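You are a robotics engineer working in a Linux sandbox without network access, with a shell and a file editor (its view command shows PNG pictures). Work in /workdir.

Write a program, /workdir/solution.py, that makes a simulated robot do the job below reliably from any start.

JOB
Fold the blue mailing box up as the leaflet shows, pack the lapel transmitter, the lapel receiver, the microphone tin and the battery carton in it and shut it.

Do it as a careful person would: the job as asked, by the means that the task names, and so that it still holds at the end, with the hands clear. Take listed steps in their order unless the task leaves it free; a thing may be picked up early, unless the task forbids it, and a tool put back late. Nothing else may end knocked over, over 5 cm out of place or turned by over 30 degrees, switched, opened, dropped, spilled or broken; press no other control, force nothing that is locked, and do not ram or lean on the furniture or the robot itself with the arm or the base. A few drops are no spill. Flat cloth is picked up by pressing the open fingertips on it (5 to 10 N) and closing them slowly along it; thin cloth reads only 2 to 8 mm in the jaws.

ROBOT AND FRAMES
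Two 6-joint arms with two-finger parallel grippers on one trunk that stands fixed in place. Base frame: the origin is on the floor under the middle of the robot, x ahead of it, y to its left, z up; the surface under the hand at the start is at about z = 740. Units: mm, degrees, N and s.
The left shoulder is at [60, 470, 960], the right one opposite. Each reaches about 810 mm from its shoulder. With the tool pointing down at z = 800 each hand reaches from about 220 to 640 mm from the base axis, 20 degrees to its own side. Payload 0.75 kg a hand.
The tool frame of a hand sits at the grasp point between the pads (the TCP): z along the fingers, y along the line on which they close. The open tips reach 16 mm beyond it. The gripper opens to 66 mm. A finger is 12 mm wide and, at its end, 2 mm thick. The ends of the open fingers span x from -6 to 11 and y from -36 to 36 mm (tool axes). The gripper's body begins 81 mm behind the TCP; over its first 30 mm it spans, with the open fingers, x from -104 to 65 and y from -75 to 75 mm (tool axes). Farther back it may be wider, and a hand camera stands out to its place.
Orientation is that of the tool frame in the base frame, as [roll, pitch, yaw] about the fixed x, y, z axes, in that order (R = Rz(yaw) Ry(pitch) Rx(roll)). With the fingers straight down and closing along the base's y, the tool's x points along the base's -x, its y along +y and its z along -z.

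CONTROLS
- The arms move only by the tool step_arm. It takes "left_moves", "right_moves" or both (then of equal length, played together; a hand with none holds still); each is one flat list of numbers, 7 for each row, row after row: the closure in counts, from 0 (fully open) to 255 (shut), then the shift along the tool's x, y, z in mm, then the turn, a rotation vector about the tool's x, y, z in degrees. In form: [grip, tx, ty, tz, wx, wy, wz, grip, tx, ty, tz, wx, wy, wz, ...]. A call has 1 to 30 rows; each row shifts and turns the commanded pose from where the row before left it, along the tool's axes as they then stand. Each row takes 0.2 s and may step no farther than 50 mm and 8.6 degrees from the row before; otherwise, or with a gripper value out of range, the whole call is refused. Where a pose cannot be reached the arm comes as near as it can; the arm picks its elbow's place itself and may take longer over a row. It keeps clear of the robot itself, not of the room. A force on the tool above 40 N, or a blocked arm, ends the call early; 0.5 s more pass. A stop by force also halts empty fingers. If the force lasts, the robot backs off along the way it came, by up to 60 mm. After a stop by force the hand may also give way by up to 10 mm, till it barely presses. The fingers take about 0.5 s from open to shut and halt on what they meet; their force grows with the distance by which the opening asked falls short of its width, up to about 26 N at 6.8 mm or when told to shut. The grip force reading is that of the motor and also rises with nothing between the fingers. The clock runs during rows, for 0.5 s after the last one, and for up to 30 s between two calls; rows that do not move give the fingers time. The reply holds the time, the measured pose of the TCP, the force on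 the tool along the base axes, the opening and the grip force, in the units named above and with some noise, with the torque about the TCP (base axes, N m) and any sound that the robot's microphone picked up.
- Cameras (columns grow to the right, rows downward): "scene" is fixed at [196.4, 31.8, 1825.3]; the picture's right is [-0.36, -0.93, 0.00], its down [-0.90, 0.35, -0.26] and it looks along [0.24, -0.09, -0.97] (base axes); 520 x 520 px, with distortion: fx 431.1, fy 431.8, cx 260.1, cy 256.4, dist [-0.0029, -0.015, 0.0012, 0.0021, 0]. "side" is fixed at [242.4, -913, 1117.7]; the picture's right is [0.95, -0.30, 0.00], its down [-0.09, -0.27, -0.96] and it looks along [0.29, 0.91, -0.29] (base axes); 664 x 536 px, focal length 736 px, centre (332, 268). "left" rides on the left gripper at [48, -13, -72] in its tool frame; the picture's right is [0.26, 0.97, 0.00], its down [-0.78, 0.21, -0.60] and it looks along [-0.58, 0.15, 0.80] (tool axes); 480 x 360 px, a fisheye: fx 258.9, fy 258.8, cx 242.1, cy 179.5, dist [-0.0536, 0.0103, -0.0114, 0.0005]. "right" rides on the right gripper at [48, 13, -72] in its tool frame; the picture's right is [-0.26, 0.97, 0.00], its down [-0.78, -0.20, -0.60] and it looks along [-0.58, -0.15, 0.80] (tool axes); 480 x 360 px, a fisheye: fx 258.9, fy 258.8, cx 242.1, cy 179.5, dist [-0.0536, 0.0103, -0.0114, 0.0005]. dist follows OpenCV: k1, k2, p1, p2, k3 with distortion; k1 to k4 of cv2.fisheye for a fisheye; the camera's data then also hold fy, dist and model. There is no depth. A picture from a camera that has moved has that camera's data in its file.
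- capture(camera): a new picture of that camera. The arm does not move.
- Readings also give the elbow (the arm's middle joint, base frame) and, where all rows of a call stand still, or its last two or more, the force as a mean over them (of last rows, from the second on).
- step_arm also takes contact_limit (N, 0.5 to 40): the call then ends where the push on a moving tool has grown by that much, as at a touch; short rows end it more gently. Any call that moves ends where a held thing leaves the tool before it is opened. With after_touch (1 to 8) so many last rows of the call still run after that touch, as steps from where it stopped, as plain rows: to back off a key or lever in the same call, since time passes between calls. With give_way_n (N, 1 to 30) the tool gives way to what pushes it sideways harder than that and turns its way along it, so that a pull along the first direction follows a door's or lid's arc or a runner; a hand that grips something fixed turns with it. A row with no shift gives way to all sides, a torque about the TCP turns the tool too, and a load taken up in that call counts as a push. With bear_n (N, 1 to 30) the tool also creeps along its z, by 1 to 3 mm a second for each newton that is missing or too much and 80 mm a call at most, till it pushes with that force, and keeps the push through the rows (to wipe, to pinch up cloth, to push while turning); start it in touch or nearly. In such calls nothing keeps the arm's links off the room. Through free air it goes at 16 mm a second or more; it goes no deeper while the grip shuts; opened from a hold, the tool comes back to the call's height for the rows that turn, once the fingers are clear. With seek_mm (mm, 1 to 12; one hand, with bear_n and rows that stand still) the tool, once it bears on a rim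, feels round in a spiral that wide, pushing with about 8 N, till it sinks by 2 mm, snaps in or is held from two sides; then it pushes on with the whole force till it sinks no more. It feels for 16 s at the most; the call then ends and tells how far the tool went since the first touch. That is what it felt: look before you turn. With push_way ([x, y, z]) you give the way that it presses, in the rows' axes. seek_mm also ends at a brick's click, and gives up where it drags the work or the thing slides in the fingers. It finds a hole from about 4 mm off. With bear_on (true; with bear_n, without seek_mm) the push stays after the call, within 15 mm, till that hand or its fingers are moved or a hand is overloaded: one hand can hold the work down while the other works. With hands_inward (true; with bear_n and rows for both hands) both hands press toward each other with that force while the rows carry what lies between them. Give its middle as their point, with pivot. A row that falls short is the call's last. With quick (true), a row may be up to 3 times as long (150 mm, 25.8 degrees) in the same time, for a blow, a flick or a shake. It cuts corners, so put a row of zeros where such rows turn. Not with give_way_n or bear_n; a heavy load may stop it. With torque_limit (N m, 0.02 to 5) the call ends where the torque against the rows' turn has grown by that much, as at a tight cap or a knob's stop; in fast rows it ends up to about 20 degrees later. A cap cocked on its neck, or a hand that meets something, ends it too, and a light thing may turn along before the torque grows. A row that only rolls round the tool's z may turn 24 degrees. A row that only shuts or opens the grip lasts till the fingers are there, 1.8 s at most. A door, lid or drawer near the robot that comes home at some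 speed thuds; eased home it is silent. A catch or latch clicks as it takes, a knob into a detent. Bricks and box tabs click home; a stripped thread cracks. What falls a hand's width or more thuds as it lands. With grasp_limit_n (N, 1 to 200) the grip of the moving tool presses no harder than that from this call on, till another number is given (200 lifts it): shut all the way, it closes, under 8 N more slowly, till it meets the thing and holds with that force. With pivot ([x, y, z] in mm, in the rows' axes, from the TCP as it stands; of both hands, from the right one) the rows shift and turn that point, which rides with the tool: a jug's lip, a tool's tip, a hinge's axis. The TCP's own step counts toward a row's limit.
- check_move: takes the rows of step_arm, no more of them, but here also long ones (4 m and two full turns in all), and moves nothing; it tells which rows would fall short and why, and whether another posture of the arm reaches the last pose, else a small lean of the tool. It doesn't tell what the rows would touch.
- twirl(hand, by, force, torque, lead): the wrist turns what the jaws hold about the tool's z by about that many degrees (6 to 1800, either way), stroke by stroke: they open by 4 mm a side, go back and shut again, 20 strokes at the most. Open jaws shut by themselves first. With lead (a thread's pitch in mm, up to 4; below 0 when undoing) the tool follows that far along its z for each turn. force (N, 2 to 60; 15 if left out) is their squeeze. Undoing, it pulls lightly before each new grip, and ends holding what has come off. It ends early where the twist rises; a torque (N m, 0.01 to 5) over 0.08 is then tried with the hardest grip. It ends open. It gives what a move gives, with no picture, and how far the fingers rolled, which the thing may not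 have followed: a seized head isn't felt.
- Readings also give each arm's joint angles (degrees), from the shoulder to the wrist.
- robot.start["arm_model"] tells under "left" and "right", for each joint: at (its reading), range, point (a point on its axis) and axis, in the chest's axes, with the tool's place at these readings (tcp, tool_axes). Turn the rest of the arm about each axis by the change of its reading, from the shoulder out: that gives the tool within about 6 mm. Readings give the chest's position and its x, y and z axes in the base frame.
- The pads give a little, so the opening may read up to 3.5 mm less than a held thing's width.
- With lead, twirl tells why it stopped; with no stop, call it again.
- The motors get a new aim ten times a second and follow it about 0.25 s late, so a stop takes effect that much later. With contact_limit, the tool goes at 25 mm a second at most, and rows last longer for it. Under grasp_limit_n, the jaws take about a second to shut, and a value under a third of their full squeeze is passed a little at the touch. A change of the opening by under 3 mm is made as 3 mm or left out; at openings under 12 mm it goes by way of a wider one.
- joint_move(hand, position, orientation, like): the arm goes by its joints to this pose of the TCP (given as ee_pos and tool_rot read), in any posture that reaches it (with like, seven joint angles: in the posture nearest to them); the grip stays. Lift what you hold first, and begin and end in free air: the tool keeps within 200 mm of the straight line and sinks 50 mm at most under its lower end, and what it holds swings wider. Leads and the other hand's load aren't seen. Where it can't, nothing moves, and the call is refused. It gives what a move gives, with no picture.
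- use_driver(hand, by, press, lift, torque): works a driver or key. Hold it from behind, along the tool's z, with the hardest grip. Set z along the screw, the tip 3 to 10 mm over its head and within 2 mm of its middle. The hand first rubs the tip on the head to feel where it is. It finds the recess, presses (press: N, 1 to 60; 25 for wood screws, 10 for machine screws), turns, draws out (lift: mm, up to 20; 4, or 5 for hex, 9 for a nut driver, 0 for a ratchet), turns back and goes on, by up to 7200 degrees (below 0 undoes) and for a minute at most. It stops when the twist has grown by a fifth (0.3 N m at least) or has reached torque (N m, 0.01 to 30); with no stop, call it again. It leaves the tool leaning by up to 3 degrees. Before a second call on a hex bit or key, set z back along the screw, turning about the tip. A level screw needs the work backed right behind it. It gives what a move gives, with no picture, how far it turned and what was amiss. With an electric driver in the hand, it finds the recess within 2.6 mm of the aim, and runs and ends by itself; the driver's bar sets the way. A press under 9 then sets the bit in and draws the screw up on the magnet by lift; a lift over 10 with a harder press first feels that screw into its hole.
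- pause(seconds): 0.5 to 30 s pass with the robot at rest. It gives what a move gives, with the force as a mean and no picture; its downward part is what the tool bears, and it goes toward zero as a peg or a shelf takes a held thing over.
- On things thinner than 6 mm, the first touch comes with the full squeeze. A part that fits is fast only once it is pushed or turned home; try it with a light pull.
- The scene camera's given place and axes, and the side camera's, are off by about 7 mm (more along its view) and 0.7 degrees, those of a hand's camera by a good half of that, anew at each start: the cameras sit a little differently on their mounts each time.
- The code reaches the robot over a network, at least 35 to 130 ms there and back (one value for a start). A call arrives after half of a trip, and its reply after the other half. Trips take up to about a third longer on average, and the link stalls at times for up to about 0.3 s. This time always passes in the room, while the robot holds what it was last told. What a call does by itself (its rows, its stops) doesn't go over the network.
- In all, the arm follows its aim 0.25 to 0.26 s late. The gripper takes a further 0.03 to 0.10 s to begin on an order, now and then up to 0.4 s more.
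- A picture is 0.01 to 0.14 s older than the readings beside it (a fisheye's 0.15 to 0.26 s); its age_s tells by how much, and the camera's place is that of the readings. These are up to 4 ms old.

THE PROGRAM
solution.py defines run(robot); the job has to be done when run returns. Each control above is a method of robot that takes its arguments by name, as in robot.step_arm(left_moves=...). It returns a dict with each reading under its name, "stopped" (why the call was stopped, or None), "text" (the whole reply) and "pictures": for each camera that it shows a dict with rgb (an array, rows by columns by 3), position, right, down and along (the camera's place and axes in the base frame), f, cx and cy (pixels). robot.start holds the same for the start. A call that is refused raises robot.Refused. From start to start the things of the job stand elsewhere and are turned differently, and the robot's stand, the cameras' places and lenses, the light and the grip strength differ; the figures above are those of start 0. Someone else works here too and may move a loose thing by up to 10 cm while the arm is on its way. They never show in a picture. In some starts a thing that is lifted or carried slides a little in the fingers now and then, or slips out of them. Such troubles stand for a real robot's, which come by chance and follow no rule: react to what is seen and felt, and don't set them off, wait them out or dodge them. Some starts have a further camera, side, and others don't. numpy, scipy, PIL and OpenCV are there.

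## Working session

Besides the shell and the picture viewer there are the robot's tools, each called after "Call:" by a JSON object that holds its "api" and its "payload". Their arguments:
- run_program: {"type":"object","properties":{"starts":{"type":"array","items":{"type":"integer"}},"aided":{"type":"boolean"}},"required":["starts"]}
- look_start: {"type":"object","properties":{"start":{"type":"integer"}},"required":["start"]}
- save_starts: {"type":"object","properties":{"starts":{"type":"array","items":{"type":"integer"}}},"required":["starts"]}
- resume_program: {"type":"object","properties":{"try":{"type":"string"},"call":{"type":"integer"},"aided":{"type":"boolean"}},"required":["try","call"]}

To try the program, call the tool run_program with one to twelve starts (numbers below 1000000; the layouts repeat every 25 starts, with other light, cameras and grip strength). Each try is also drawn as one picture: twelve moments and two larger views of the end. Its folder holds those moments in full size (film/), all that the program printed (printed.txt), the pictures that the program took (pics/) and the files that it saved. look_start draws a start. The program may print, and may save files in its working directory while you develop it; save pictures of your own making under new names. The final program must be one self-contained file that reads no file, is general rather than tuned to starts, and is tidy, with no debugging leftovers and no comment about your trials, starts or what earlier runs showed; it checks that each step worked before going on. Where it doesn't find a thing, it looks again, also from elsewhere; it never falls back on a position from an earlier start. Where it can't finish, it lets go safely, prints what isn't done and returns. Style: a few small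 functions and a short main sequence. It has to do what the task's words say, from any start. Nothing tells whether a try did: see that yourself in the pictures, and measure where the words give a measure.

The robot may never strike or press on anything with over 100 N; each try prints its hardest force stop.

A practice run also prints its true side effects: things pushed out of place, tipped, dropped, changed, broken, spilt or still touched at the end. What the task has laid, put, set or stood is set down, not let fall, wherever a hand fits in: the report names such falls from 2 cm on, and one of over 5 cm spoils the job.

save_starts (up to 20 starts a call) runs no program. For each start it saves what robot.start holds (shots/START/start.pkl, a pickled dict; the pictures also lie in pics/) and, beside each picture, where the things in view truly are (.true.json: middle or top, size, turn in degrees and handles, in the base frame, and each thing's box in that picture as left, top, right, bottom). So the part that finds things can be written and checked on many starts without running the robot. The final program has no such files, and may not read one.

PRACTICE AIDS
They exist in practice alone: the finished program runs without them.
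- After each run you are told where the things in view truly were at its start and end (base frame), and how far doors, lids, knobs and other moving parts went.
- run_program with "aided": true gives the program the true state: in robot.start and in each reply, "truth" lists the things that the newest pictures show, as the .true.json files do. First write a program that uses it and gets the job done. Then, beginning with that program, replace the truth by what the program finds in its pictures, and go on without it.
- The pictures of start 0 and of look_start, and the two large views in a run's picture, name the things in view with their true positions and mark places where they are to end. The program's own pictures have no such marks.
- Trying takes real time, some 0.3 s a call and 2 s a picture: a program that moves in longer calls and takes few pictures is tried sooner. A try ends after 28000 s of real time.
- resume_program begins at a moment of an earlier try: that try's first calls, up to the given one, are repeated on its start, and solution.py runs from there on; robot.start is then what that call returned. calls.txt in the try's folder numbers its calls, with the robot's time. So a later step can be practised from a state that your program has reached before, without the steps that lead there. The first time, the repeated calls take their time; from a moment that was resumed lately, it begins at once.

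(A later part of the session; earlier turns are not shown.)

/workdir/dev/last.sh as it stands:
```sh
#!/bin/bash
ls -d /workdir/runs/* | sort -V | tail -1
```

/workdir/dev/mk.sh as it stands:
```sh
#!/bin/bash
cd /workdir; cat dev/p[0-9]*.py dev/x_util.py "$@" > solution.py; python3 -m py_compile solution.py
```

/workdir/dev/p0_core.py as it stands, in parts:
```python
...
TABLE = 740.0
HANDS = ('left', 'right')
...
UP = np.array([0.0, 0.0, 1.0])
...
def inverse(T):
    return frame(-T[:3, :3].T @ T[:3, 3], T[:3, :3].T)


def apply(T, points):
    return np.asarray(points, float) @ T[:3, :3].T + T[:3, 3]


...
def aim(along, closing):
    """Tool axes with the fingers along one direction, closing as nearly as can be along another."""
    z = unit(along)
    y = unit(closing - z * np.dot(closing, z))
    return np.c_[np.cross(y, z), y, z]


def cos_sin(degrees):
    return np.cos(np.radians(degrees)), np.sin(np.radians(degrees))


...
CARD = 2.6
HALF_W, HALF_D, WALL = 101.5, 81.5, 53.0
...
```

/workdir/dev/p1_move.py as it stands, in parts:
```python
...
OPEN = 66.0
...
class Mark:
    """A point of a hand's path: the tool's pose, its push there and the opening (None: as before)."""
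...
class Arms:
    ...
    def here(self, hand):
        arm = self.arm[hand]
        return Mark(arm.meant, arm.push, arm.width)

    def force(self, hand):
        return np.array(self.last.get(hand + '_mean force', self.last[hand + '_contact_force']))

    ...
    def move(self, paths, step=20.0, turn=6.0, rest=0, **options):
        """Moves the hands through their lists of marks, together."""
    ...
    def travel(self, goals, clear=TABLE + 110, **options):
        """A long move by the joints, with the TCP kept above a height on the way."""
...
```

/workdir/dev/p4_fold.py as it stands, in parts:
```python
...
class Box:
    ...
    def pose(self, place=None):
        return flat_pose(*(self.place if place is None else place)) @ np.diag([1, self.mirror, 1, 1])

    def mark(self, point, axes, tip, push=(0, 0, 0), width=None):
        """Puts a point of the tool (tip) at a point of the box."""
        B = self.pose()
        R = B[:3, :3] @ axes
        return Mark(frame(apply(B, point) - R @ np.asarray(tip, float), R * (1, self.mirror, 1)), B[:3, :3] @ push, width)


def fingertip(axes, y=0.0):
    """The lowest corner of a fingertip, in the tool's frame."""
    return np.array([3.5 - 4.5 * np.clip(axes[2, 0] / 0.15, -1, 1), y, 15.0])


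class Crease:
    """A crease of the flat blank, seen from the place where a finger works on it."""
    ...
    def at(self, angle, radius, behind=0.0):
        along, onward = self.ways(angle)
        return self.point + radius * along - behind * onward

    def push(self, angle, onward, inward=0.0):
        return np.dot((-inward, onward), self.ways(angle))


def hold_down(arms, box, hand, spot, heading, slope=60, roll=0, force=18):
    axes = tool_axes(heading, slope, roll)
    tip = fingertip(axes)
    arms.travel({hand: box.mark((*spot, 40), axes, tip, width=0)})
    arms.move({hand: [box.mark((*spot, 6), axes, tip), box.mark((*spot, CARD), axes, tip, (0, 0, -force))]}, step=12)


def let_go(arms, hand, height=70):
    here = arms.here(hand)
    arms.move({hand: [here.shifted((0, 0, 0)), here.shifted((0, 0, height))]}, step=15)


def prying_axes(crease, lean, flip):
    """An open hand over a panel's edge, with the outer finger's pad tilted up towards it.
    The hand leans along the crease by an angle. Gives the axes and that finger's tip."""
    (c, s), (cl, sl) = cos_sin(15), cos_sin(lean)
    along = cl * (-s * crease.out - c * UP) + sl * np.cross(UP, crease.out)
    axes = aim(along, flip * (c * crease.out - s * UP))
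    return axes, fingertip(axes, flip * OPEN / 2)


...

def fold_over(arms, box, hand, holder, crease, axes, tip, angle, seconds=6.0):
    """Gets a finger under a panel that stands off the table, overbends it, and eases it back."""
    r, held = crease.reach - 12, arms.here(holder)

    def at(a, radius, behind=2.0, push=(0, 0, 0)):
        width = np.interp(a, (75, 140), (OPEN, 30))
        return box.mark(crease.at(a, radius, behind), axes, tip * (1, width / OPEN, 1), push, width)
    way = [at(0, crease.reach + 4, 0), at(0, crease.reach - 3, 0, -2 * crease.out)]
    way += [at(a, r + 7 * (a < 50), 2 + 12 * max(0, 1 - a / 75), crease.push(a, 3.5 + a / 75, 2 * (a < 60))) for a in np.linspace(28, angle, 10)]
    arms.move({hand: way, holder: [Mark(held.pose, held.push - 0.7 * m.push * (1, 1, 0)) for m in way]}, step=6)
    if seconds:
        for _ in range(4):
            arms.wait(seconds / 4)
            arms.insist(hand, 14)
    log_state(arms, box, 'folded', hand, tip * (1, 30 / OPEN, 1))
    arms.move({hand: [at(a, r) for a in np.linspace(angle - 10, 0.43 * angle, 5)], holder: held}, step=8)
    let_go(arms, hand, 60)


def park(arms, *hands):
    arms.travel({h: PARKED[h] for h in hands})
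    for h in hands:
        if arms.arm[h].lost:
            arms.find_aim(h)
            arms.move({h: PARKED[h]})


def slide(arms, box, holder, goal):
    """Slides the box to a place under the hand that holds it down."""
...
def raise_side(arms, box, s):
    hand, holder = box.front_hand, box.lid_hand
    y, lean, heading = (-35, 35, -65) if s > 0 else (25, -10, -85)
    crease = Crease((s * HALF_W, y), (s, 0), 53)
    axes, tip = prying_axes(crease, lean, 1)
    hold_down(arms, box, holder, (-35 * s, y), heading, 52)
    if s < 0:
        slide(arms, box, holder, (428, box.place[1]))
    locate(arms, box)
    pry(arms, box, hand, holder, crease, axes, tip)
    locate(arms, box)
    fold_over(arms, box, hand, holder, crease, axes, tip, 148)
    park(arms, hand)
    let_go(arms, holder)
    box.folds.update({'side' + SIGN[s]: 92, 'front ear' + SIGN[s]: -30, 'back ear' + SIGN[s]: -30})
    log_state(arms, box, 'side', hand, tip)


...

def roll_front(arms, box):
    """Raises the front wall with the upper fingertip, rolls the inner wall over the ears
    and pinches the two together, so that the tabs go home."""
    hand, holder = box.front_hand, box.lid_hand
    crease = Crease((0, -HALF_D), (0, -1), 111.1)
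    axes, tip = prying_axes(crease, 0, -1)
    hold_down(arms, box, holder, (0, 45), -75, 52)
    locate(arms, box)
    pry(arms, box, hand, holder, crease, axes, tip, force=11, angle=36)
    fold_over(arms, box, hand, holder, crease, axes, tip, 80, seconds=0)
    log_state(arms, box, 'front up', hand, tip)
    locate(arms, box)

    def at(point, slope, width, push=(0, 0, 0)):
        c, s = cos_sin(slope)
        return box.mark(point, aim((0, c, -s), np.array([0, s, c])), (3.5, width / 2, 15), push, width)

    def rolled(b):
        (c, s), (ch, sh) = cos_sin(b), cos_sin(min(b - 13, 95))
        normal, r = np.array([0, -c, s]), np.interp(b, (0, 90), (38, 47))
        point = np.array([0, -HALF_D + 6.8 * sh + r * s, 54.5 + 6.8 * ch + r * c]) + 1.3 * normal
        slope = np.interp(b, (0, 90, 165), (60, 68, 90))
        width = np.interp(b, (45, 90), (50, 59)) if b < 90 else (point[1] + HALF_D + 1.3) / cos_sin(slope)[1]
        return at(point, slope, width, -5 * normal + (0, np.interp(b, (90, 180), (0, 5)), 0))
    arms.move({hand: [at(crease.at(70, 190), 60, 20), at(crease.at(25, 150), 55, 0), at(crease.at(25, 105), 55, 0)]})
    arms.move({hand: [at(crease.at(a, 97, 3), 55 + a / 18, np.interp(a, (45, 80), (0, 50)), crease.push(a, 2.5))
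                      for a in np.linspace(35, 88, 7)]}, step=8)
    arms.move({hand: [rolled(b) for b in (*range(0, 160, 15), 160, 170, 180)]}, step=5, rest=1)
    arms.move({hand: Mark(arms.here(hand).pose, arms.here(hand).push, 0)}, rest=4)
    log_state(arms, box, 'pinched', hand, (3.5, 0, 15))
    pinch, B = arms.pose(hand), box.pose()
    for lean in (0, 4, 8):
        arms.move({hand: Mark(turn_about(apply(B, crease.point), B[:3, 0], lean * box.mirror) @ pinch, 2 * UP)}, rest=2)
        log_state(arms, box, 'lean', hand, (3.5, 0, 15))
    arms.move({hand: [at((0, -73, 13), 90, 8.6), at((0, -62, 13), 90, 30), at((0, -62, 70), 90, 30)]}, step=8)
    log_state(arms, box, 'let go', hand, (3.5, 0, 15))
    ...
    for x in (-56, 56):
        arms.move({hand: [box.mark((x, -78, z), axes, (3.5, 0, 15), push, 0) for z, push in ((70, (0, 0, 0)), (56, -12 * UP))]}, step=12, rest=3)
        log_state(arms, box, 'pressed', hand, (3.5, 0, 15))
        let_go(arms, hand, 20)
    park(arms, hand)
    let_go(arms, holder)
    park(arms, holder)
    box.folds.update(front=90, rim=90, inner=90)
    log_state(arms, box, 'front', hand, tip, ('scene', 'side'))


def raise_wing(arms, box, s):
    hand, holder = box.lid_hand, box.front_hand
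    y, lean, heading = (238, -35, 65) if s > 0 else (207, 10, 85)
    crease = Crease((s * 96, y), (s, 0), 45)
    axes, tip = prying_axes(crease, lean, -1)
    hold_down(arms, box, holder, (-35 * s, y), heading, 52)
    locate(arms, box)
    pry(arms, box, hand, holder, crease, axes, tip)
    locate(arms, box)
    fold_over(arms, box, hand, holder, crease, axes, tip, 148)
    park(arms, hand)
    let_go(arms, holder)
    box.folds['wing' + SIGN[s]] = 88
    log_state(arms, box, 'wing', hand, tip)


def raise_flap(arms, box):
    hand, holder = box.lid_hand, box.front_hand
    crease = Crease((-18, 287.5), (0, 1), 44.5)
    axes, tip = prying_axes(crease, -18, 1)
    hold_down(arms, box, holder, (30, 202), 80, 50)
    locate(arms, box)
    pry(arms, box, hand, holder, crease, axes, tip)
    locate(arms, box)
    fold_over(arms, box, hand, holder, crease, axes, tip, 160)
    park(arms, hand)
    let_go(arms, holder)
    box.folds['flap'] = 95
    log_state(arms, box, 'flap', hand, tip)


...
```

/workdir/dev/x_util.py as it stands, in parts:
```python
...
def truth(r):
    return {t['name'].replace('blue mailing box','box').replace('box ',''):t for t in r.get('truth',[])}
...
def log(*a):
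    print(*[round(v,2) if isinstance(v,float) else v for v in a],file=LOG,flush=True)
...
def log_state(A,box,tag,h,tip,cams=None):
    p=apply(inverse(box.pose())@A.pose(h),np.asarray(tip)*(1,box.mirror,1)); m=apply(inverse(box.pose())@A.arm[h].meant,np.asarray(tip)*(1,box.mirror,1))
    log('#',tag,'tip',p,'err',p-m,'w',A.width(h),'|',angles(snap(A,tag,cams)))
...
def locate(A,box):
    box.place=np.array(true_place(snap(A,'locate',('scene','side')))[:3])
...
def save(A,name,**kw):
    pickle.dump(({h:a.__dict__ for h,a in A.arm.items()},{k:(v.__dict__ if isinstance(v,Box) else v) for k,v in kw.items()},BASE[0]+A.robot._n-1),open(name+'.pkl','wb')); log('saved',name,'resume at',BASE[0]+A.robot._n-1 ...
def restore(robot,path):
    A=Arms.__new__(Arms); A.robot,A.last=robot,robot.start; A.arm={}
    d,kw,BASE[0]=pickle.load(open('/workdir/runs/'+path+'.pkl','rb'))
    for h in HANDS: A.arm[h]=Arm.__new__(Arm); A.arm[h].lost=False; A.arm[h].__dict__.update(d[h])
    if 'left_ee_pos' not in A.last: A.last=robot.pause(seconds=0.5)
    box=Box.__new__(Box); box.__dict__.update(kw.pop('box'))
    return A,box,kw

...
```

```bash
cd /workdir; R=$(dev/last.sh); echo $R; cat $R/log.txt
```

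```text
/workdir/runs/040_start10
# ear 40 tip [  72.8 -116.1   12.8] err [-1.6  1.1 -0.2] w 0.0 | [423.0, -82.0] -1.0 LBear=-12 Lside=86 RBear=-37 RFear=47 Rside=91
# ear tip [ 70.8 -42.3   5.1] err [0.9 1.3 0.1] w 0.0 | [423.0, -82.0] -1.0 LBear=-12 Lside=86 RBear=-37 RFear=150 Rside=90
# ear 40 tip [ -73.  -118.1   14.9] err [ 1.5 -0.9  1.9] w 0.0 | [423.0, -82.0] -1.0 LBear=-12 LFear=45 Lside=91 RBear=-37 RFear=85 Rside=90
# ear tip [-70.2 -46.3   5. ] err [-0.4 -2.6 -0. ] w 0.0 | [423.0, -82.0] -1.0 LBear=-12 LFear=147 Lside=84 RBear=-37 RFear=85 Rside=90
# ears tip [-144.6 -363.2  188. ] err [ 1.5 -2.3 -2. ] w 0.0 | [423.0, -82.0] -1.0 LBear=-12 LFear=83 Lside=84 RFear=85
# ear 40 tip [ 73.1 116.4  13.2] err [-1.3 -0.8  0.2] w 0.0 | [424.0, -29.0] -2.0 LFear=83 Lside=84 RBear=49 RFear=85 Rside=92
# ear tip [69.6 42.6  5.1] err [-0.2 -1.1  0.1] w 0.0 | [425.0, -29.0] -2.0 LFear=83 Lside=84 RBear=151 RFear=85 Rside=89
# ear 40 tip [-73.5 117.9  14. ] err [1.  0.7 1. ] w 0.0 | [425.0, -29.0] -2.0 LBear=47 LFear=83 Lside=92 RFear=85 Rside=89
# ear tip [-73.   44.2   3.3] err [-3.1  0.5 -1.7] w 0.0 | [425.0, -28.0] -2.0 LBear=153 LFear=83 Lside=84 RBear=86 RFear=85 Rside=89
# ears tip [-172.1  464.7  189.8] err [-0.3  1.9 -0.2] w 0.0 | [426.0, -28.0] -2.0 LBear=87 LFear=83 RFear=85
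saved ears resume at 134
# at edge tip [   0.4 -192.     1.8] err [0.4 0.6 1.8] w 65.9 | [427.0, -29.0] -2.0 LBear=87 LFear=83 Lside=84 RBear=86 RFear=85 Rside=89
# pried tip [  -5.3 -155.7   72.8] err [-5.3 16.3  7. ] w 65.9 | [427.0, -30.0] -2.0 LBear=87 LFear=83 Lside=84 RBear=86 RFear=85 Rside=89
# released tip [  -0.1 -200.     7.4] err [-0.1  0.6  1.4] w 65.9 | [427.0, -31.0] -2.0 LBear=87 LFear=83 Lside=84 RBear=86 RFear=85 Rside=89
# folded tip [ -3.9 -78.3 106.9] err [-3.9  6.3  4. ] w 63.0 | [428.0, -31.0] -2.0 LBear=87 LFear=83 Lside=84 RBear=86 RFear=85 Rside=89
# front up tip [  -0.3 -165.9  115.4] err [-0.3 -1.5 -0.2] w 65.9 | [428.0, -31.0] -2.0 LBear=87 LFear=83 Lside=84 RBear=86 RFear=85 Rside=89
# pinched tip [  0.1 -78.7   7.7] err [ 0.1 -0.6  0.8] w 0.0 | [428.0, -31.0] -2.0 LBear=87 LFear=83 Lside=84 RBear=86 RFear=85 Rside=89
# lean tip [  0.4 -79.6   9.8] err [ 0.3 -0.9  2.1] w 0.0 | [428.0, -31.0] -2.0 LBear=87 LFear=83 Lside=84 RBear=86 RFear=85 Rside=89
# lean tip [  2.1 -78.8  12.9] err [2.1 0.4 5.1] w 0.0 | [428.0, -31.0] -2.0 LBear=87 LFear=83 Lside=84 RBear=86 RFear=85 Rside=89
# lean tip [  1.9 -79.1  12.5] err [1.8 0.5 4.5] w 0.0 | [428.0, -31.0] -2.0 LBear=87 LFear=83 Lside=84 RBear=86 RFear=85 Rside=89
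# let go tip [  0.2 -77.5  70.7] err [ 0.2 -0.5  0.7] w 30.2 | [428.0, -31.0] -2.0 LBear=87 LFear=83 Lside=84 RBear=86 RFear=85 Rside=89
# pressed tip [-53.3 -86.4  48.8] err [ 2.7 -8.4 -7.2] w 0.0 | [428.0, -31.0] -2.0 LBear=87 LFear=79 Lside=92 RBear=86 RFear=85 Rside=89
# pressed tip [ 49.8 -82.1  47. ] err [-6.2 -4.1 -9. ] w 0.0 | [428.0, -31.0] -2.0 LBear=87 LFear=82 Lside=87 RBear=86 RFear=86 Rside=92
# front tip [-146.3 -448.2  173.6] err [ 1.2 -1.3 -1.4] w 0.0 | [428.0, -31.0] -2.0 LBear=87 LFear=82 RFear=85
saved front resume at 179
```

```bash
cd /workdir; cat > dev/e2.py <<'EOF'
def pax(crease, lean, flip, under):
    (c, s), (cl, sl) = cos_sin(under), cos_sin(lean)
    along = cl * (-s * crease.out - c * UP) + sl * np.cross(UP, crease.out)
    axes = aim(along, flip * (c * crease.out - s * UP))
    return axes, fingertip(axes, flip * OPEN / 2)
def trial(arms, box, hand, holder, crease, lean, flip, under, force, down, angle=7, up=2.0):
    axes,tip=pax(crease,lean,flip,under)
    out, edge = crease.out, crease.at(0, crease.reach, CARD / 2)
    held, against = arms.here(holder), box.pose()[:3, :3] @ out * force * 0.6
    arms.travel({hand: box.mark(edge + 9 * out + 25 * UP, axes, tip, width=OPEN)},clear=TABLE+20)
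    arms.move({hand: [box.mark(edge + 9 * out + 3 * UP, axes, tip), box.mark(edge + 8 * out, axes, tip, -down * UP)]}, step=8)
    z0=apply(inverse(box.pose())@arms.pose(hand),tip)
    arms.move({hand: box.mark(edge, axes, tip, -force * out - down * UP), holder: Mark(held.pose, held.push + against)}, step=3, rest=1)
    z1=apply(inverse(box.pose())@arms.pose(hand),tip); F=arms.force(hand)
    arms.move({hand: [box.mark(crease.at(a, crease.reach, 1), axes, tip, -force * out + crease.push(a, up * (a < 16)))
                      for a in np.linspace(0.5, angle, 4)]}, step=3)
    z2=apply(inverse(box.pose())@arms.pose(hand),tip)
    t=truth(arms.robot.capture(camera='scene'))
    log((lean,flip,under,force,down),z0,z1,F,z2,[t[k]['now'] for k in ('front wall','wall top','inner wall') if k in t],t['box']['centre'][:2])
    arms.move({hand: box.mark(edge + 12 * out + 12 * UP, axes, tip), holder: held}, step=5)
def run(robot):
    A,box,_=restore(robot,'040_start10/ears')
    hand, holder = box.front_hand, box.lid_hand
    crease = Crease((0, -HALF_D), (0, -1), 111.1)
    hold_down(A, box, holder, (0, 45), -75, 52)
    for p in ((0,-1,15,11,3),(0,-1,15,11,7),(0,-1,15,17,3),(0,-1,15,17,7),(0,-1,6,11,7),(0,-1,6,11,3),(0,-1,25,11,7),(20,-1,15,11,3),(20,-1,15,11,7),(20,-1,6,11,7),(35,-1,15,11,7),(0,-1,15,7,7)):
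        locate(A,box)
        trial(A,box,hand,holder,crease,*p)
EOF
dev/mk.sh dev/e2.py
```

```text
(no output)
```

Call:
{"api": "resume_program", "payload": {"try": "040_start10", "call": 134, "aided": true}}

```text
start 10: the program ran to its end; ended at 406 s after 98 calls; force stops 0; side effects: lapel box is still touched; picture: runs/041_start10/film.png
truly, at the start (base frame, mm): blue mailing box middle [388.0, -31.0, 741.0], turned 1.0 degrees; lapel transmitter middle [514.0, -312.0, 750.0], turned -90.0 degrees; blue mailing box inside top [388.0, -30.0, 743.0], turned 1.0 degrees; lapel receiver middle [383.0, -343.0, 750.0], turned -22.0 degrees; microphone tin middle [565.0, 422.0, 749.0], turned -160.0 degrees; battery carton middle [548.0, 304.0, 748.0], turned 34.0 degrees; blue mailing box front wall middle [389.0, -140.0, 741.0], turned to -0.0 degrees (shut 90.0, open 0.0); blue mailing box left lid wing middle [268.0, 182.0, 741.0], turned to 0.0 degrees (shut 90.0, open 0.0); blue mailing box lid middle [385.0, 180.0, 741.0], turned to 0.0 degrees (shut 90.0, open 0.0); blue mailing box back wall middle [387.0, 77.0, 741.0], turned to -0.0 degrees (shut 90.0, open 0.0); blue mailing box wall top middle [390.0, -170.0, 741.0], turned to -0.0 degrees (shut 90.0, open 0.0); blue mailing box left back ear middle [259.0, 74.0, 741.0], turned to 0.0 degrees (shut 90.0, open 0.0); blue mailing box left front ear middle [261.0, -141.0, 741.0], turned to -0.0 degrees (shut 90.0, open 0.0); blue mailing box inner wall middle [390.0, -199.0, 741.0], turned to -0.0 degrees (shut 90.0, open 0.0); blue mailing box left side middle [260.0, -33.0, 741.0], turned to 0.0 degrees (shut 90.0, open 0.0); blue mailing box lid flap middle [384.0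, 278.0, 741.0], turned to 0.0 degrees (shut 90.0, open 0.0)
truly, at the end (base frame, mm): blue mailing box middle [434.0, -28.0, 741.0], turned 1.0 degrees; lapel transmitter middle [514.0, -312.0, 750.0], turned -90.0 degrees; blue mailing box inside top [434.0, -26.0, 743.0], turned 1.0 degrees; lapel receiver middle [383.0, -343.0, 750.0], turned -22.0 degrees; microphone tin middle [565.0, 422.0, 749.0], turned -160.0 degrees; battery carton middle [548.0, 304.0, 748.0], turned 34.0 degrees; blue mailing box inner wall middle [437.0, -195.0, 742.0], turned to 1.0 degrees (shut 90.0, open 0.0); blue mailing box wall top middle [437.0, -166.0, 742.0], turned to 0.8 degrees (shut 90.0, open 0.0); blue mailing box back wall middle [432.0, 81.0, 742.0], turned to 0.3 degrees (shut 90.0, open 0.0); blue mailing box left back ear middle [357.0, 50.0, 771.0], turned to 87.1 degrees (shut 90.0, open 0.0); blue mailing box front wall middle [436.0, -136.0, 741.0], turned to -0.0 degrees (shut 90.0, open 0.0); blue mailing box right back ear middle [505.0, 54.0, 768.0], turned to 85.5 degrees (shut 90.0, open 0.0); blue mailing box left side middle [330.0, -30.0, 768.0], turned to 84.2 degrees (shut 90.0, open 0.0); blue mailing box right side middle [536.0, -26.0, 768.0], turned to 88.9 degrees (shut 90.0, open 0.0); blue mailing box right front ear middle [508.0, -107.0, 769.0], turned to 84.7 degrees (shut 90.0, open 0.0); blue mailing box left front ear middle [360.0, -111.0, 771.0], turned to 82.7 degrees (shut 90.0, open 0.0)
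truly, parts that move: blue mailing box front wall turns from 90 (shut) to 0 (open) degrees: -0 at the start, -0 to 7.4 on the way, -0 at the end; blue mailing box left lid wing turns from 90 (shut) to 0 (open) degrees: 0 at the start, 0 to 0.3 on the way, 0.2 at the end; blue mailing box lid turns from 90 (shut) to 0 (open) degrees: 0 at the start, -0.2 to 0 on the way, -0.1 at the end; blue mailing box back wall turns from 90 (shut) to 0 (open) degrees: -0 at the start, -0 to 0.3 on the way, 0.3 at the end; blue mailing box wall top turns from 90 (shut) to 0 (open) degrees: -0 at the start, -0 to 6.9 on the way, 0.8 at the end; blue mailing box left back ear turns from 90 (shut) to 0 (open) degrees: 0 at the start, -12 to 153.1 on the way, 87.1 at the end; blue mailing box left front ear turns from 90 (shut) to 0 (open) degrees: -0 at the start, -12 to 147 on the way, 82.7 at the end; blue mailing box inner wall turns from 90 (shut) to 0 (open) degrees: -0 at the start, -0 to 6.4 on the way, 1 at the end
```

```bash
cd /workdir; R=$(dev/last.sh); echo $R; cat $R/log.txt
```

```text
/workdir/runs/041_start10
(0, -1, 15, 11, 3) [  -0.6 -201.2    1.9] [   0.1 -191.     2. ] [ -8.2 -13.    8.1] [   1.1 -190.    17.4] [4.6, 3.7, 3.3] [427.0, -28.0]
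(0, -1, 15, 11, 7) [   0.9 -200.4    1.9] [   1.5 -193.1    1.9] [ -6.5 -14.   14. ] [   2.1 -190.1   18.6] [5.3, 4.5, 3.9] [428.0, -29.0]
(0, -1, 15, 17, 3) [   2.6 -201.5    1.9] [   0.3 -190.4    2.3] [ -6.4 -16.    4.8] [   3.1 -187.7   20.9] [4.0, 6.9, 6.4] [429.0, -29.0]
(0, -1, 15, 17, 7) [   1.7 -204.2    1.7] [   1.3 -190.3    2. ] [ -8.1 -16.2   7.6] [   3.6 -187.6   21.2] [4.1, 6.7, 6.3] [430.0, -28.0]
(0, -1, 6, 11, 7) [   0.7 -201.3    1.6] [   1.6 -192.2    1.7] [ -5.9 -11.2   6.1] [   1.9 -189.7   19.8] [5.5, 4.9, 4.3] [430.0, -29.0]
(0, -1, 6, 11, 3) [   2.1 -200.8    1.4] [  -1.  -189.9    1.6] [ -4.5 -11.6   5.7] [  -0.5 -188.8   18.4] [5.1, 4.6, 4.1] [430.0, -29.0]
(0, -1, 25, 11, 7) [   1.4 -204.4    1.8] [   2.3 -194.9    2.1] [ -4.5 -14.3  12.5] [   1.2 -188.1   19.2] [5.9, 4.3, 3.7] [430.0, -28.0]
(20, -1, 15, 11, 3) [  -0.2 -202.2    2.4] [   1.5 -191.     2.2] [-10.3 -15.2   9.1] [   3.1 -189.3   19.3] [5.1, 4.6, 4.1] [431.0, -28.0]
(20, -1, 15, 11, 7) [   3.7 -202.6    2.3] [   4.3 -194.3    2.4] [-2.4 -8.1  4.7] [   5.3 -188.2   21.7] [6.1, 5.0, 4.4] [432.0, -27.0]
(20, -1, 6, 11, 7) [   1.9 -201.4    2.1] [   2.6 -193.5    2.1] [ -4.  -13.7  12.5] [   3.  -189.4   18.6] [4.8, 4.7, 4.2] [432.0, -27.0]
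(35, -1, 15, 11, 7) [   1.3 -201.1    2.3] [   3.  -192.3    2.4] [-3.1 -8.5  5.4] [   6.3 -187.7   23.9] [7.4, 4.9, 4.3] [434.0, -28.0]
(0, -1, 15, 7, 7) [   2.5 -201.2    1.8] [   3.2 -199.2    1.8] [ -7.5 -13.5  13.8] [   1.3 -189.2   17.9] [5.6, 3.3, 2.8] [434.0, -28.0]
```

```bash
cd /workdir; python3 - <<'EOF'
s=open('dev/p4_fold.py').read()
a=s.index('def prying_axes('); b=s.index('def fold_over')
new='''def prying_axes(crease, lean, flip, undercut=15):
    """An open hand over a panel's edge, with the outer finger's pad tilted up towards it.
    The hand leans along the crease by an angle. Gives the axes and that finger's tip."""
    (c, s), (cl, sl) = cos_sin(undercut), cos_sin(lean)
    along = cl * (-s * crease.out - c * UP) + sl * np.cross(UP, crease.out)
    axes = aim(along, flip * (c * crease.out - s * UP))
    return axes, fingertip(axes, flip * OPEN / 2)


def pry(arms, box, hand, holder, crease, lean, flip, force=15, angle=27):
    """Presses a fingertip against a flat panel's edge and lifts it by friction till the crease gives.
    If the edge slips off, the finger springs inwards, and it begins again."""
    axes, tip = prying_axes(crease, lean, flip, 8)
    out, edge = crease.out, crease.at(0, crease.reach, CARD / 2)
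    held, outward = arms.here(holder), box.pose()[:3, :3] @ out

    def lifted(a):
        inward = force * np.interp(a, (8, angle), (1, 0.6))
        return box.mark(crease.at(a, crease.reach, 1), axes, tip, -inward * out + crease.push(a, 2.0 * (a < 16)))
    arms.travel({hand: box.mark(edge + 9 * out + 25 * UP, axes, tip, width=OPEN)})
    for _ in range(4):
        arms.move({hand: [box.mark(edge + 9 * out + 3 * UP, axes, tip), box.mark(edge + 8 * out, axes, tip, -5 * UP)]}, step=8)
        arms.move({hand: box.mark(edge, axes, tip, -force * out - 5 * UP), holder: Mark(held.pose, held.push + 0.6 * force * outward)},
                  step=3, rest=1)
        arms.move({hand: [lifted(a) for a in np.linspace(0.5, 9, 4)]}, step=3)
        caught = (arms.here(hand).pose - arms.pose(hand))[:3, 3] @ outward < 9
        log('   caught', caught, (arms.here(hand).pose - arms.pose(hand))[:3, 3] @ outward)
        if caught:
            arms.move({hand: [lifted(a) for a in np.linspace(12, angle, 6)]}, step=3)
            log_state(arms, box, 'pried', hand, tip)
        arms.move({hand: box.mark(edge + 9 * out + 8 * UP, axes, tip), holder: held}, step=5)
        if caught:
            break
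    log_state(arms, box, 'released', hand, tip)


'''
s=s[:a]+new+s[b:]
s=s.replace('def fold_over(arms, box, hand, holder, crease, axes, tip, angle, seconds=6.0):','def fold_over(arms, box, hand, holder, crease, lean, flip, angle, seconds=6.0):')
s=s.replace('''    r, held = crease.reach - 12, arms.here(holder)
''','''    axes, tip = prying_axes(crease, lean, flip)
    r, held = crease.reach - 12, arms.here(holder)
''')
s=s.replace('''    axes, tip = prying_axes(crease, lean, 1)
''','').replace('''    pry(arms, box, hand, holder, crease, axes, tip)
    locate(arms, box)
    fold_over(arms, box, hand, holder, crease, axes, tip, 148)
    park(arms, hand)
    let_go(arms, holder)
    box.folds.update''','''    pry(arms, box, hand, holder, crease, lean, 1)
    locate(arms, box)
    fold_over(arms, box, hand, holder, crease, lean, 1, 149)
    park(arms, hand)
    let_go(arms, holder)
    box.folds.update''')
s=s.replace('''    axes, tip = prying_axes(crease, 0, -1)
''','').replace('crease, axes, tip, force=11, angle=36)','crease, 0, -1, force=12, angle=36)').replace('crease, axes, tip, 80, seconds=0)','crease, 0, -1, 80, seconds=0)')
s=s.replace('''    axes, tip = prying_axes(crease, lean, -1)
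''','').replace('''    pry(arms, box, hand, holder, crease, axes, tip)
    locate(arms, box)
    fold_over(arms, box, hand, holder, crease, axes, tip, 148)''','''    pry(arms, box, hand, holder, crease, lean, -1)
    locate(arms, box)
    fold_over(arms, box, hand, holder, crease, lean, -1, 148)''')
s=s.replace('''    axes, tip = prying_axes(crease, -18, 1)
''','').replace('''    pry(arms, box, hand, holder, crease, axes, tip)
    locate(arms, box)
    fold_over(arms, box, hand, holder, crease, axes, tip, 160)''','''    pry(arms, box, hand, holder, crease, -18, 1)
    locate(arms, box)
    fold_over(arms, box, hand, holder, crease, -18, 1, 160)''')
for t in ('side','front up','wing','flap'): s=s.replace("'%s', hand, tip)"%t,"'%s', hand, np.zeros(3))"%t)
s=s.replace("'front', hand, tip,","'front', hand, np.zeros(3),")
s=s.replace('''    hold_down(arms, box, holder, (0, 45), -75, 52)
''','''    hold_down(arms, box, holder, (0, 45), -75, 52)
    slide(arms, box, holder, (410, -80 * box.mirror))
''')
s=s.replace('''    hold_down(arms, box, holder, (-35 * s, y), heading, 52)
    locate(arms, box)
    pry(arms, box, hand, holder, crease, lean, -1)''','''    hold_down(arms, box, holder, (-35 * s, y), heading, 52)
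    locate(arms, box)
    pry(arms, box, hand, holder, crease, lean, -1)''')
s=s.replace('''    park(arms, hand)
    let_go(arms, holder)
    park(arms, holder)
    box.folds.update(front''','''    park(arms, hand)
    slide(arms, box, holder, (410, -125 * box.mirror))
    let_go(arms, holder)
    park(arms, holder)
    box.folds.update(front''')
open('dev/p4_fold.py','w').write(s)
EOF
grep -n "tip" dev/p4_fold.py | grep -n "log_state"; cat > dev/e2.py <<'EOF'
def run(robot):
    A,box,_=restore(robot,'040_start10/ears')
    roll_front(A,box); save(A,'front',box=box)
    locate(A,box); raise_wing(A,box,1); raise_wing(A,box,-1); save(A,'wings',box=box); raise_flap(A,box); park(A,*HANDS); save(A,'flap',box=box)
EOF
dev/mk.sh dev/e2.py
```

```text
17:91:            log_state(arms, box, 'pried', hand, tip)
19:95:    log_state(arms, box, 'released', hand, tip)
22:113:    log_state(arms, box, 'folded', hand, tip * (1, 30 / OPEN, 1))
25:165:    log_state(arms, box, 'ear 40', hand, fingertip(tool_axes(0, 50)))
26:168:    log_state(arms, box, 'ear', hand, fingertip(tool_axes(0, 50)))
```

Call:
{"api": "resume_program", "payload": {"try": "040_start10", "call": 134, "aided": true}}

```text
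start 10: the program ran to its end; ended at 520 s after 139 calls; force stops 0; side effects: none; picture: runs/042_start10/film.png
truly, at the start (base frame, mm): blue mailing box middle [388.0, -31.0, 741.0], turned 1.0 degrees; lapel transmitter middle [514.0, -312.0, 750.0], turned -90.0 degrees; blue mailing box inside top [388.0, -30.0, 743.0], turned 1.0 degrees; lapel receiver middle [383.0, -343.0, 750.0], turned -22.0 degrees; microphone tin middle [565.0, 422.0, 749.0], turned -160.0 degrees; battery carton middle [548.0, 304.0, 748.0], turned 34.0 degrees; blue mailing box front wall middle [389.0, -140.0, 741.0], turned to -0.0 degrees (shut 90.0, open 0.0); blue mailing box left lid wing middle [268.0, 182.0, 741.0], turned to 0.0 degrees (shut 90.0, open 0.0); blue mailing box lid middle [385.0, 180.0, 741.0], turned to 0.0 degrees (shut 90.0, open 0.0); blue mailing box back wall middle [387.0, 77.0, 741.0], turned to -0.0 degrees (shut 90.0, open 0.0); blue mailing box wall top middle [390.0, -170.0, 741.0], turned to -0.0 degrees (shut 90.0, open 0.0); blue mailing box left back ear middle [259.0, 74.0, 741.0], turned to 0.0 degrees (shut 90.0, open 0.0); blue mailing box left front ear middle [261.0, -141.0, 741.0], turned to -0.0 degrees (shut 90.0, open 0.0); blue mailing box inner wall middle [390.0, -199.0, 741.0], turned to -0.0 degrees (shut 90.0, open 0.0); blue mailing box left side middle [260.0, -33.0, 741.0], turned to 0.0 degrees (shut 90.0, open 0.0); blue mailing box lid flap middle [384.0, 278.0, 741.0], turned to 0.0 degrees (shut 90.0, open 0.0)
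truly, at the end (base frame, mm): blue mailing box middle [424.0, -117.0, 742.0], turned -1.0 degrees; lapel transmitter middle [514.0, -312.0, 750.0], turned -90.0 degrees; blue mailing box inside top [424.0, -115.0, 743.0], turned -1.0 degrees; lapel receiver middle [383.0, -343.0, 750.0], turned -22.0 degrees; microphone tin middle [565.0, 422.0, 749.0], turned -160.0 degrees; battery carton middle [548.0, 304.0, 748.0], turned 34.0 degrees; blue mailing box wall top middle [421.0, -233.0, 784.0], turned to 52.4 degrees (shut 90.0, open 0.0); blue mailing box left front ear middle [348.0, -196.0, 770.0], turned to 84.2 degrees (shut 90.0, open 0.0); blue mailing box inner wall middle [422.0, -208.0, 796.0], turned to 61.7 degrees (shut 90.0, open 0.0); blue mailing box front wall middle [421.0, -216.0, 761.0], turned to 48.1 degrees (shut 90.0, open 0.0); blue mailing box lid flap middle [432.0, 193.0, 743.0], turned to 3.0 degrees (shut 90.0, open 0.0); blue mailing box right front ear middle [494.0, -198.0, 768.0], turned to 87.4 degrees (shut 90.0, open 0.0); blue mailing box left side middle [321.0, -114.0, 768.0], turned to 86.7 degrees (shut 90.0, open 0.0); blue mailing box left lid wing middle [312.0, 101.0, 742.0], turned to 1.2 degrees (shut 90.0, open 0.0); blue mailing box lid middle [430.0, 94.0, 741.0], turned to 0.0 degrees (shut 90.0, open 0.0); blue mailing box right side middle [525.0, -120.0, 768.0], turned to 90.4 degrees (shut 90.0, open 0.0)
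truly, parts that move: blue mailing box front wall turns from 90 (shut) to 0 (open) degrees: -0 at the start, -0 to 90.4 on the way, 48.1 at the end; blue mailing box left lid wing turns from 90 (shut) to 0 (open) degrees: 0 at the start, 0 to 11.3 on the way, 1.2 at the end; blue mailing box lid turns from 90 (shut) to 0 (open) degrees: 0 at the start, -0.2 to 0.1 on the way, 0 at the end; blue mailing box back wall turns from 90 (shut) to 0 (open) degrees: -0 at the start, -0.2 to 0.3 on the way, -0.1 at the end; blue mailing box wall top turns from 90 (shut) to 0 (open) degrees: -0 at the start, -0 to 97.3 on the way, 52.4 at the end; blue mailing box left back ear turns from 90 (shut) to 0 (open) degrees: 0 at the start, 0 to 87.3 on the way, 86.5 at the end; blue mailing box left front ear turns from 90 (shut) to 0 (open) degrees: -0 at the start, -0 to 90.6 on the way, 84.2 at the end; blue mailing box inner wall turns from 90 (shut) to 0 (open) degrees: -0 at the start, -0 to 107.3 on the way, 61.7 at the end
```

```bash
cd /workdir; R=$(dev/last.sh); echo $R; sed -e 's/[LR][BF]ear=[0-9]* //g' $R/log.txt
```

```text
/workdir/runs/042_start10
   caught True 0.94
# pried tip [   1.1 -169.1   68.1] err [1.1 2.8 2.3] w 65.9 | [421.0, -78.0] -2.0 Fw=27 inw=10 Lside=84 Rside=89 wtop=11
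# released tip [  -0.3 -202.1    8.7] err [-0.3 -0.5  0.7] w 65.9 | [421.0, -78.0] -2.0 Fw=10 Lside=84 Rside=89
# folded tip [ -0.9 -81.9 106. ] err [-0.9  2.7  3.2] w 63.4 | [422.0, -78.0] -2.0 Fw=76 inw=6 Lside=83 Rside=88 wtop=7
# front up tip [   3.1 -138.1  137.6] err [-0.4 -1.7 -1.1] w 65.9 | [422.0, -78.0] -2.0 Fw=36 Lside=83 Rside=88
# pinched tip [  0.2 -70.6  15.4] err [0.2 7.5 8.4] w 22.4 | [422.0, -78.0] -2.0 Fw=89 inw=68 Lside=90 Rside=90 wtop=93
# lean tip [  0.2 -71.   15.6] err [ 0.  -0.3  0.2] w 21.4 | [422.0, -78.0] -2.0 Fw=89 inw=72 Lside=90 Rside=90 wtop=90
# lean tip [  0.4 -73.7  16.3] err [ 0.2 -2.   0.2] w 16.3 | [422.0, -78.0] -2.0 Fw=89 inw=91 Lside=90 Rside=90 wtop=78
# lean tip [  0.1 -75.5  16.6] err [-0.  -2.8 -0.1] w 12.2 | [422.0, -78.0] -2.0 Fw=90 inw=106 Lside=90 Rside=90 wtop=70
# let go tip [ -1.7 -78.2  68.9] err [-1.7 -1.2 -1.1] w 29.8 | [422.0, -78.0] -2.0 Fw=90 inw=107 Lside=90 Rside=90 wtop=70
# pressed tip [-60.4 -81.8  58.1] err [-4.4 -3.8  2.1] w 0.0 | [422.0, -78.0] -2.0 Fw=90 inw=107 Lside=90 Rside=90 wtop=69
# pressed tip [ 52.1 -82.3  56.4] err [-3.9 -4.3  0.4] w 0.0 | [422.0, -78.0] -2.0 Fw=51 inw=66 Lside=90 Rside=90 wtop=55
# front tip [-137.7 -325.5  187.2] err [-1.4 -2.7 -2.8] w 0.0 | [417.0, -122.0] -2.0 Fw=48 inw=62 Lside=87 Rside=90 wtop=52
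saved front resume at 183
   caught True -1.07
# pried tip [138.7 240.9  19.1] err [ 2.1  2.9 -1.7] w 65.9 | [419.0, -119.0] -2.0 Lside=87 Rwing=24 Rside=90
# released tip [150.2 240.    8.2] err [0.2 2.  0.2] w 65.9 | [420.0, -119.0] -2.0 Lside=87 Rwing=6 Rside=90
# folded tip [ 68.9 237.3  21. ] err [-0.2 -0.7  0.6] w 29.8 | [420.0, -119.0] -2.0 Lside=87 Rwing=147 Rside=90
# wing tip [-167.2  556.1  187.7] err [ 0.8  2.3 -2.3] w 65.9 | [420.0, -119.0] -2.0 Lside=87 Rwing=89 Rside=90
   caught True -0.07
# pried tip [-119.9  210.8   26.6] err [16.7  3.8  5.8] w 65.9 | [423.0, -119.0] -1.0 Lside=87 Rwing=89 Rside=90
# released tip [-151.3  208.1    7.5] err [-1.3  1.1 -0.5] w 65.9 | [423.0, -119.0] -1.0 Lside=87 Rwing=89 Rside=90
# folded tip [-72.3 204.8  20.2] err [-3.2 -2.2 -0.3] w 29.8 | [423.0, -119.0] -1.0 Lside=87 Rwing=89 Rside=90
# wing tip [-163.1  557.2  188.9] err [ 0.4  1.1 -1.1] w 65.4 | [423.0, -118.0] -1.0 Lside=87 Rwing=89 Rside=90
saved wings resume at 243
   caught True -2.4
# pried tip [-17.9 313.1  28.3] err [  0.1 -14.5   7.7] w 65.4 | [424.0, -117.0] -1.0 Lside=87 Rwing=89 Rside=90
# released tip [-17.  344.2   8.1] err [1.  3.2 0.1] w 65.4 | [424.0, -117.0] -1.0 Lside=87 Rwing=89 Rside=90
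# folded tip [-19.6 258.1  13.8] err [-1.6  0.5 -0.5] w 29.3 | [424.0, -117.0] -1.0 Lside=87 flap=3 Rwing=89 Rside=90
# flap tip [-167.3  553.8  191.3] err [-0.1  0.6  1.3] w 65.9 | [424.0, -117.0] -1.0 Lside=87 flap=3 Rwing=89 Rside=90
saved flap resume at 273
```

```bash
cd /workdir; grep -il "click\|sound\|heard" runs/*/calls.txt runs/*/log.txt runs/*/printed.txt | head; sed -n 160,170p runs/042_start10/calls.txt | cut -c1-220; python3 - <<'EOF'
s=open('dev/p4_fold.py').read()
a=s.index('def pry('); b=s.index('def fold_over')
new='''def pry(arms, box, hand, holder, crease, lean, flip, force=12, angle=28):
    """Presses a fingertip against a flat panel's edge and lifts it by friction till the crease gives.
    If the edge slips off, the finger springs inwards, and it begins again."""
    axes, tip = prying_axes(crease, lean, flip)
    out, edge = crease.out, crease.at(0, crease.reach, CARD / 2)
    held, outward = arms.here(holder), box.pose()[:3, :3] @ out
    arms.travel({hand: box.mark(edge + 9 * out + 25 * UP, axes, tip, width=OPEN)})
    for _ in range(5):
        arms.move({hand: [box.mark(edge + 9 * out + 3 * UP, axes, tip), box.mark(edge + 8 * out, axes, tip, -6 * UP)]}, step=8)
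        arms.move({hand: box.mark(edge, axes, tip, -force * out - 6 * UP), holder: Mark(held.pose, held.push + 0.6 * force * outward)},
                  step=3, rest=1)
        arms.move({hand: [box.mark(crease.at(a, crease.reach, 1), axes, tip, crease.push(a, 2 + a / 20, force))
                          for a in np.linspace(0.5, angle, 10)]}, step=3)
        caught = (arms.here(hand).pose - arms.pose(hand))[:3, 3] @ outward < 7
        log_state(arms, box, 'pried %s' % caught, hand, tip)
        arms.move({hand: box.mark(edge + 9 * out + 8 * UP, axes, tip), holder: held}, step=5)
        if caught:
            break
    log_state(arms, box, 'released', hand, tip)


'''
s=s[:a]+new+s[b:]
a=s.index("    arms.move({hand: [rolled(b) for b in"); b=s.index("    park(arms, hand)\n    slide(arms, box, holder, (410, -125")
new='''    arms.move({hand: [rolled(b) for b in (*range(0, 160, 15), 160)]}, step=5, rest=1)
    save(arms, 'rolled', box=box)
    lock_tabs(arms, box, hand)
'''
s=s[:a]+new+s[b:]
s=s.replace('def roll_front(','''def lock_tabs(arms, box, hand):
    """Pinches the inner wall to the front wall, low down. Leaning outwards eases the tabs over the base,
    leaning inwards drives them into their slots."""
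    def at(lean, width, y=-78.0, z=5.0, push=(0, 0, 0)):
        c, s = cos_sin(90 - lean)
        return box.mark((0, y, z), aim((0, c, -s), np.array([0, s, c])), (3.5, 0, 15), push, width)
    def st(tag):
        log_state(arms, box, tag, hand, (3.5, 0, 15)); log('      ', arms.force(hand), arms.last[hand + '_grip_force'])
    st('rolled')
    arms.move({hand: [at(0, 36, -67, 11), at(0, 36, -67, 4, -2 * UP)]}, step=5, rest=1)
    st('low')
    arms.move({hand: [at(0, 20, -73), at(0, 0)]}, step=3, rest=3)
    st('pinch')
    for lean in (6, 12, 0, -5, -10, 0):
        arms.move({hand: at(lean, 0)}, rest=2)
        st('lean %d' % lean)
    arms.move({hand: [at(0, 30, z=6), at(0, 30, z=70)]}, step=8)
    st('let go')


def roll_front(''')
open('dev/p4_fold.py','w').write(s)
EOF
cat > dev/e2.py <<'EOF'
def run(robot):
    A,box,_=restore(robot,'040_start10/ears')
    roll_front(A,box); save(A,'front',box=box)
    locate(A,box); raise_wing(A,box,1); raise_wing(A,box,-1); save(A,'wings',box=box); raise_flap(A,box); park(A,*HANDS); save(A,'flap',box=box)
EOF
dev/mk.sh dev/e2.py
```

```text
160 343.4 s step_arm
161 345.0 s step_arm
162 345.1 s capture
163 346.2 s step_arm
164 346.3 s capture
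165 348.0 s step_arm
166 348.0 s capture
167 349.7 s step_arm
168 349.8 s capture
169 352.6 s step_arm
170 352.6 s capture
```

Call:
{"api": "resume_program", "payload": {"try": "040_start10", "call": 134, "aided": true}}

```text
start 10: the program ran to its end; ended at 538 s after 161 calls; force stops 1, the hardest at 45 N; side effects: none; picture: runs/043_start10/film.png
truly, at the start (base frame, mm): blue mailing box middle [388.0, -31.0, 741.0], turned 1.0 degrees; lapel transmitter middle [514.0, -312.0, 750.0], turned -90.0 degrees; blue mailing box inside top [388.0, -30.0, 743.0], turned 1.0 degrees; lapel receiver middle [383.0, -343.0, 750.0], turned -22.0 degrees; microphone tin middle [565.0, 422.0, 749.0], turned -160.0 degrees; battery carton middle [548.0, 304.0, 748.0], turned 34.0 degrees; blue mailing box front wall middle [389.0, -140.0, 741.0], turned to -0.0 degrees (shut 90.0, open 0.0); blue mailing box left lid wing middle [268.0, 182.0, 741.0], turned to 0.0 degrees (shut 90.0, open 0.0); blue mailing box lid middle [385.0, 180.0, 741.0], turned to 0.0 degrees (shut 90.0, open 0.0); blue mailing box back wall middle [387.0, 77.0, 741.0], turned to -0.0 degrees (shut 90.0, open 0.0); blue mailing box wall top middle [390.0, -170.0, 741.0], turned to -0.0 degrees (shut 90.0, open 0.0); blue mailing box left back ear middle [259.0, 74.0, 741.0], turned to 0.0 degrees (shut 90.0, open 0.0); blue mailing box left front ear middle [261.0, -141.0, 741.0], turned to -0.0 degrees (shut 90.0, open 0.0); blue mailing box inner wall middle [390.0, -199.0, 741.0], turned to -0.0 degrees (shut 90.0, open 0.0); blue mailing box left side middle [260.0, -33.0, 741.0], turned to 0.0 degrees (shut 90.0, open 0.0); blue mailing box lid flap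 middle [384.0, 278.0, 741.0], turned to 0.0 degrees (shut 90.0, open 0.0)
truly, at the end (base frame, mm): blue mailing box middle [423.0, -110.0, 742.0], turned -3.0 degrees; lapel transmitter middle [514.0, -312.0, 750.0], turned -90.0 degrees; blue mailing box inside top [423.0, -109.0, 743.0], turned -3.0 degrees; lapel receiver middle [383.0, -343.0, 750.0], turned -22.0 degrees; microphone tin middle [565.0, 422.0, 749.0], turned -160.0 degrees; battery carton middle [548.0, 304.0, 748.0], turned 34.0 degrees; blue mailing box wall top middle [419.0, -189.0, 795.0], turned to 77.6 degrees (shut 90.0, open 0.0); blue mailing box front wall middle [419.0, -192.0, 768.0], turned to 89.6 degrees (shut 90.0, open 0.0); blue mailing box inner wall middle [419.0, -185.0, 770.0], turned to 101.5 degrees (shut 90.0, open 0.0); blue mailing box lid flap middle [438.0, 175.0, 764.0], turned to 96.1 degrees (shut 90.0, open 0.0); blue mailing box right front ear middle [491.0, -192.0, 768.0], turned to 89.6 degrees (shut 90.0, open 0.0); blue mailing box left lid wing middle [337.0, 109.0, 762.0], turned to 89.1 degrees (shut 90.0, open 0.0); blue mailing box left side middle [321.0, -105.0, 768.0], turned to 89.0 degrees (shut 90.0, open 0.0); blue mailing box lid middle [434.0, 101.0, 741.0], turned to 0.0 degrees (shut 90.0, open 0.0); blue mailing box right side middle [524.0, -116.0, 768.0], turned to 90.3 degrees (shut 90.0, open 0.0)
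truly, parts that move: blue mailing box front wall turns from 90 (shut) to 0 (open) degrees: -0 at the start, -0 to 90.5 on the way, 89.6 at the end; blue mailing box left lid wing turns from 90 (shut) to 0 (open) degrees: 0 at the start, 0 to 149.6 on the way, 89.1 at the end; blue mailing box lid turns from 90 (shut) to 0 (open) degrees: 0 at the start, -0.2 to 0.1 on the way, 0 at the end; blue mailing box back wall turns from 90 (shut) to 0 (open) degrees: -0 at the start, -0.1 to 0.4 on the way, -0 at the end; blue mailing box wall top turns from 90 (shut) to 0 (open) degrees: -0 at the start, -1 to 97.9 on the way, 77.6 at the end; blue mailing box left back ear turns from 90 (shut) to 0 (open) degrees: 0 at the start, 0 to 87.3 on the way, 86.6 at the end; blue mailing box left front ear turns from 90 (shut) to 0 (open) degrees: -0 at the start, -0 to 91.4 on the way, 89.6 at the end; blue mailing box inner wall turns from 90 (shut) to 0 (open) degrees: -0 at the start, -0.7 to 109.6 on the way, 101.5 at the end
```

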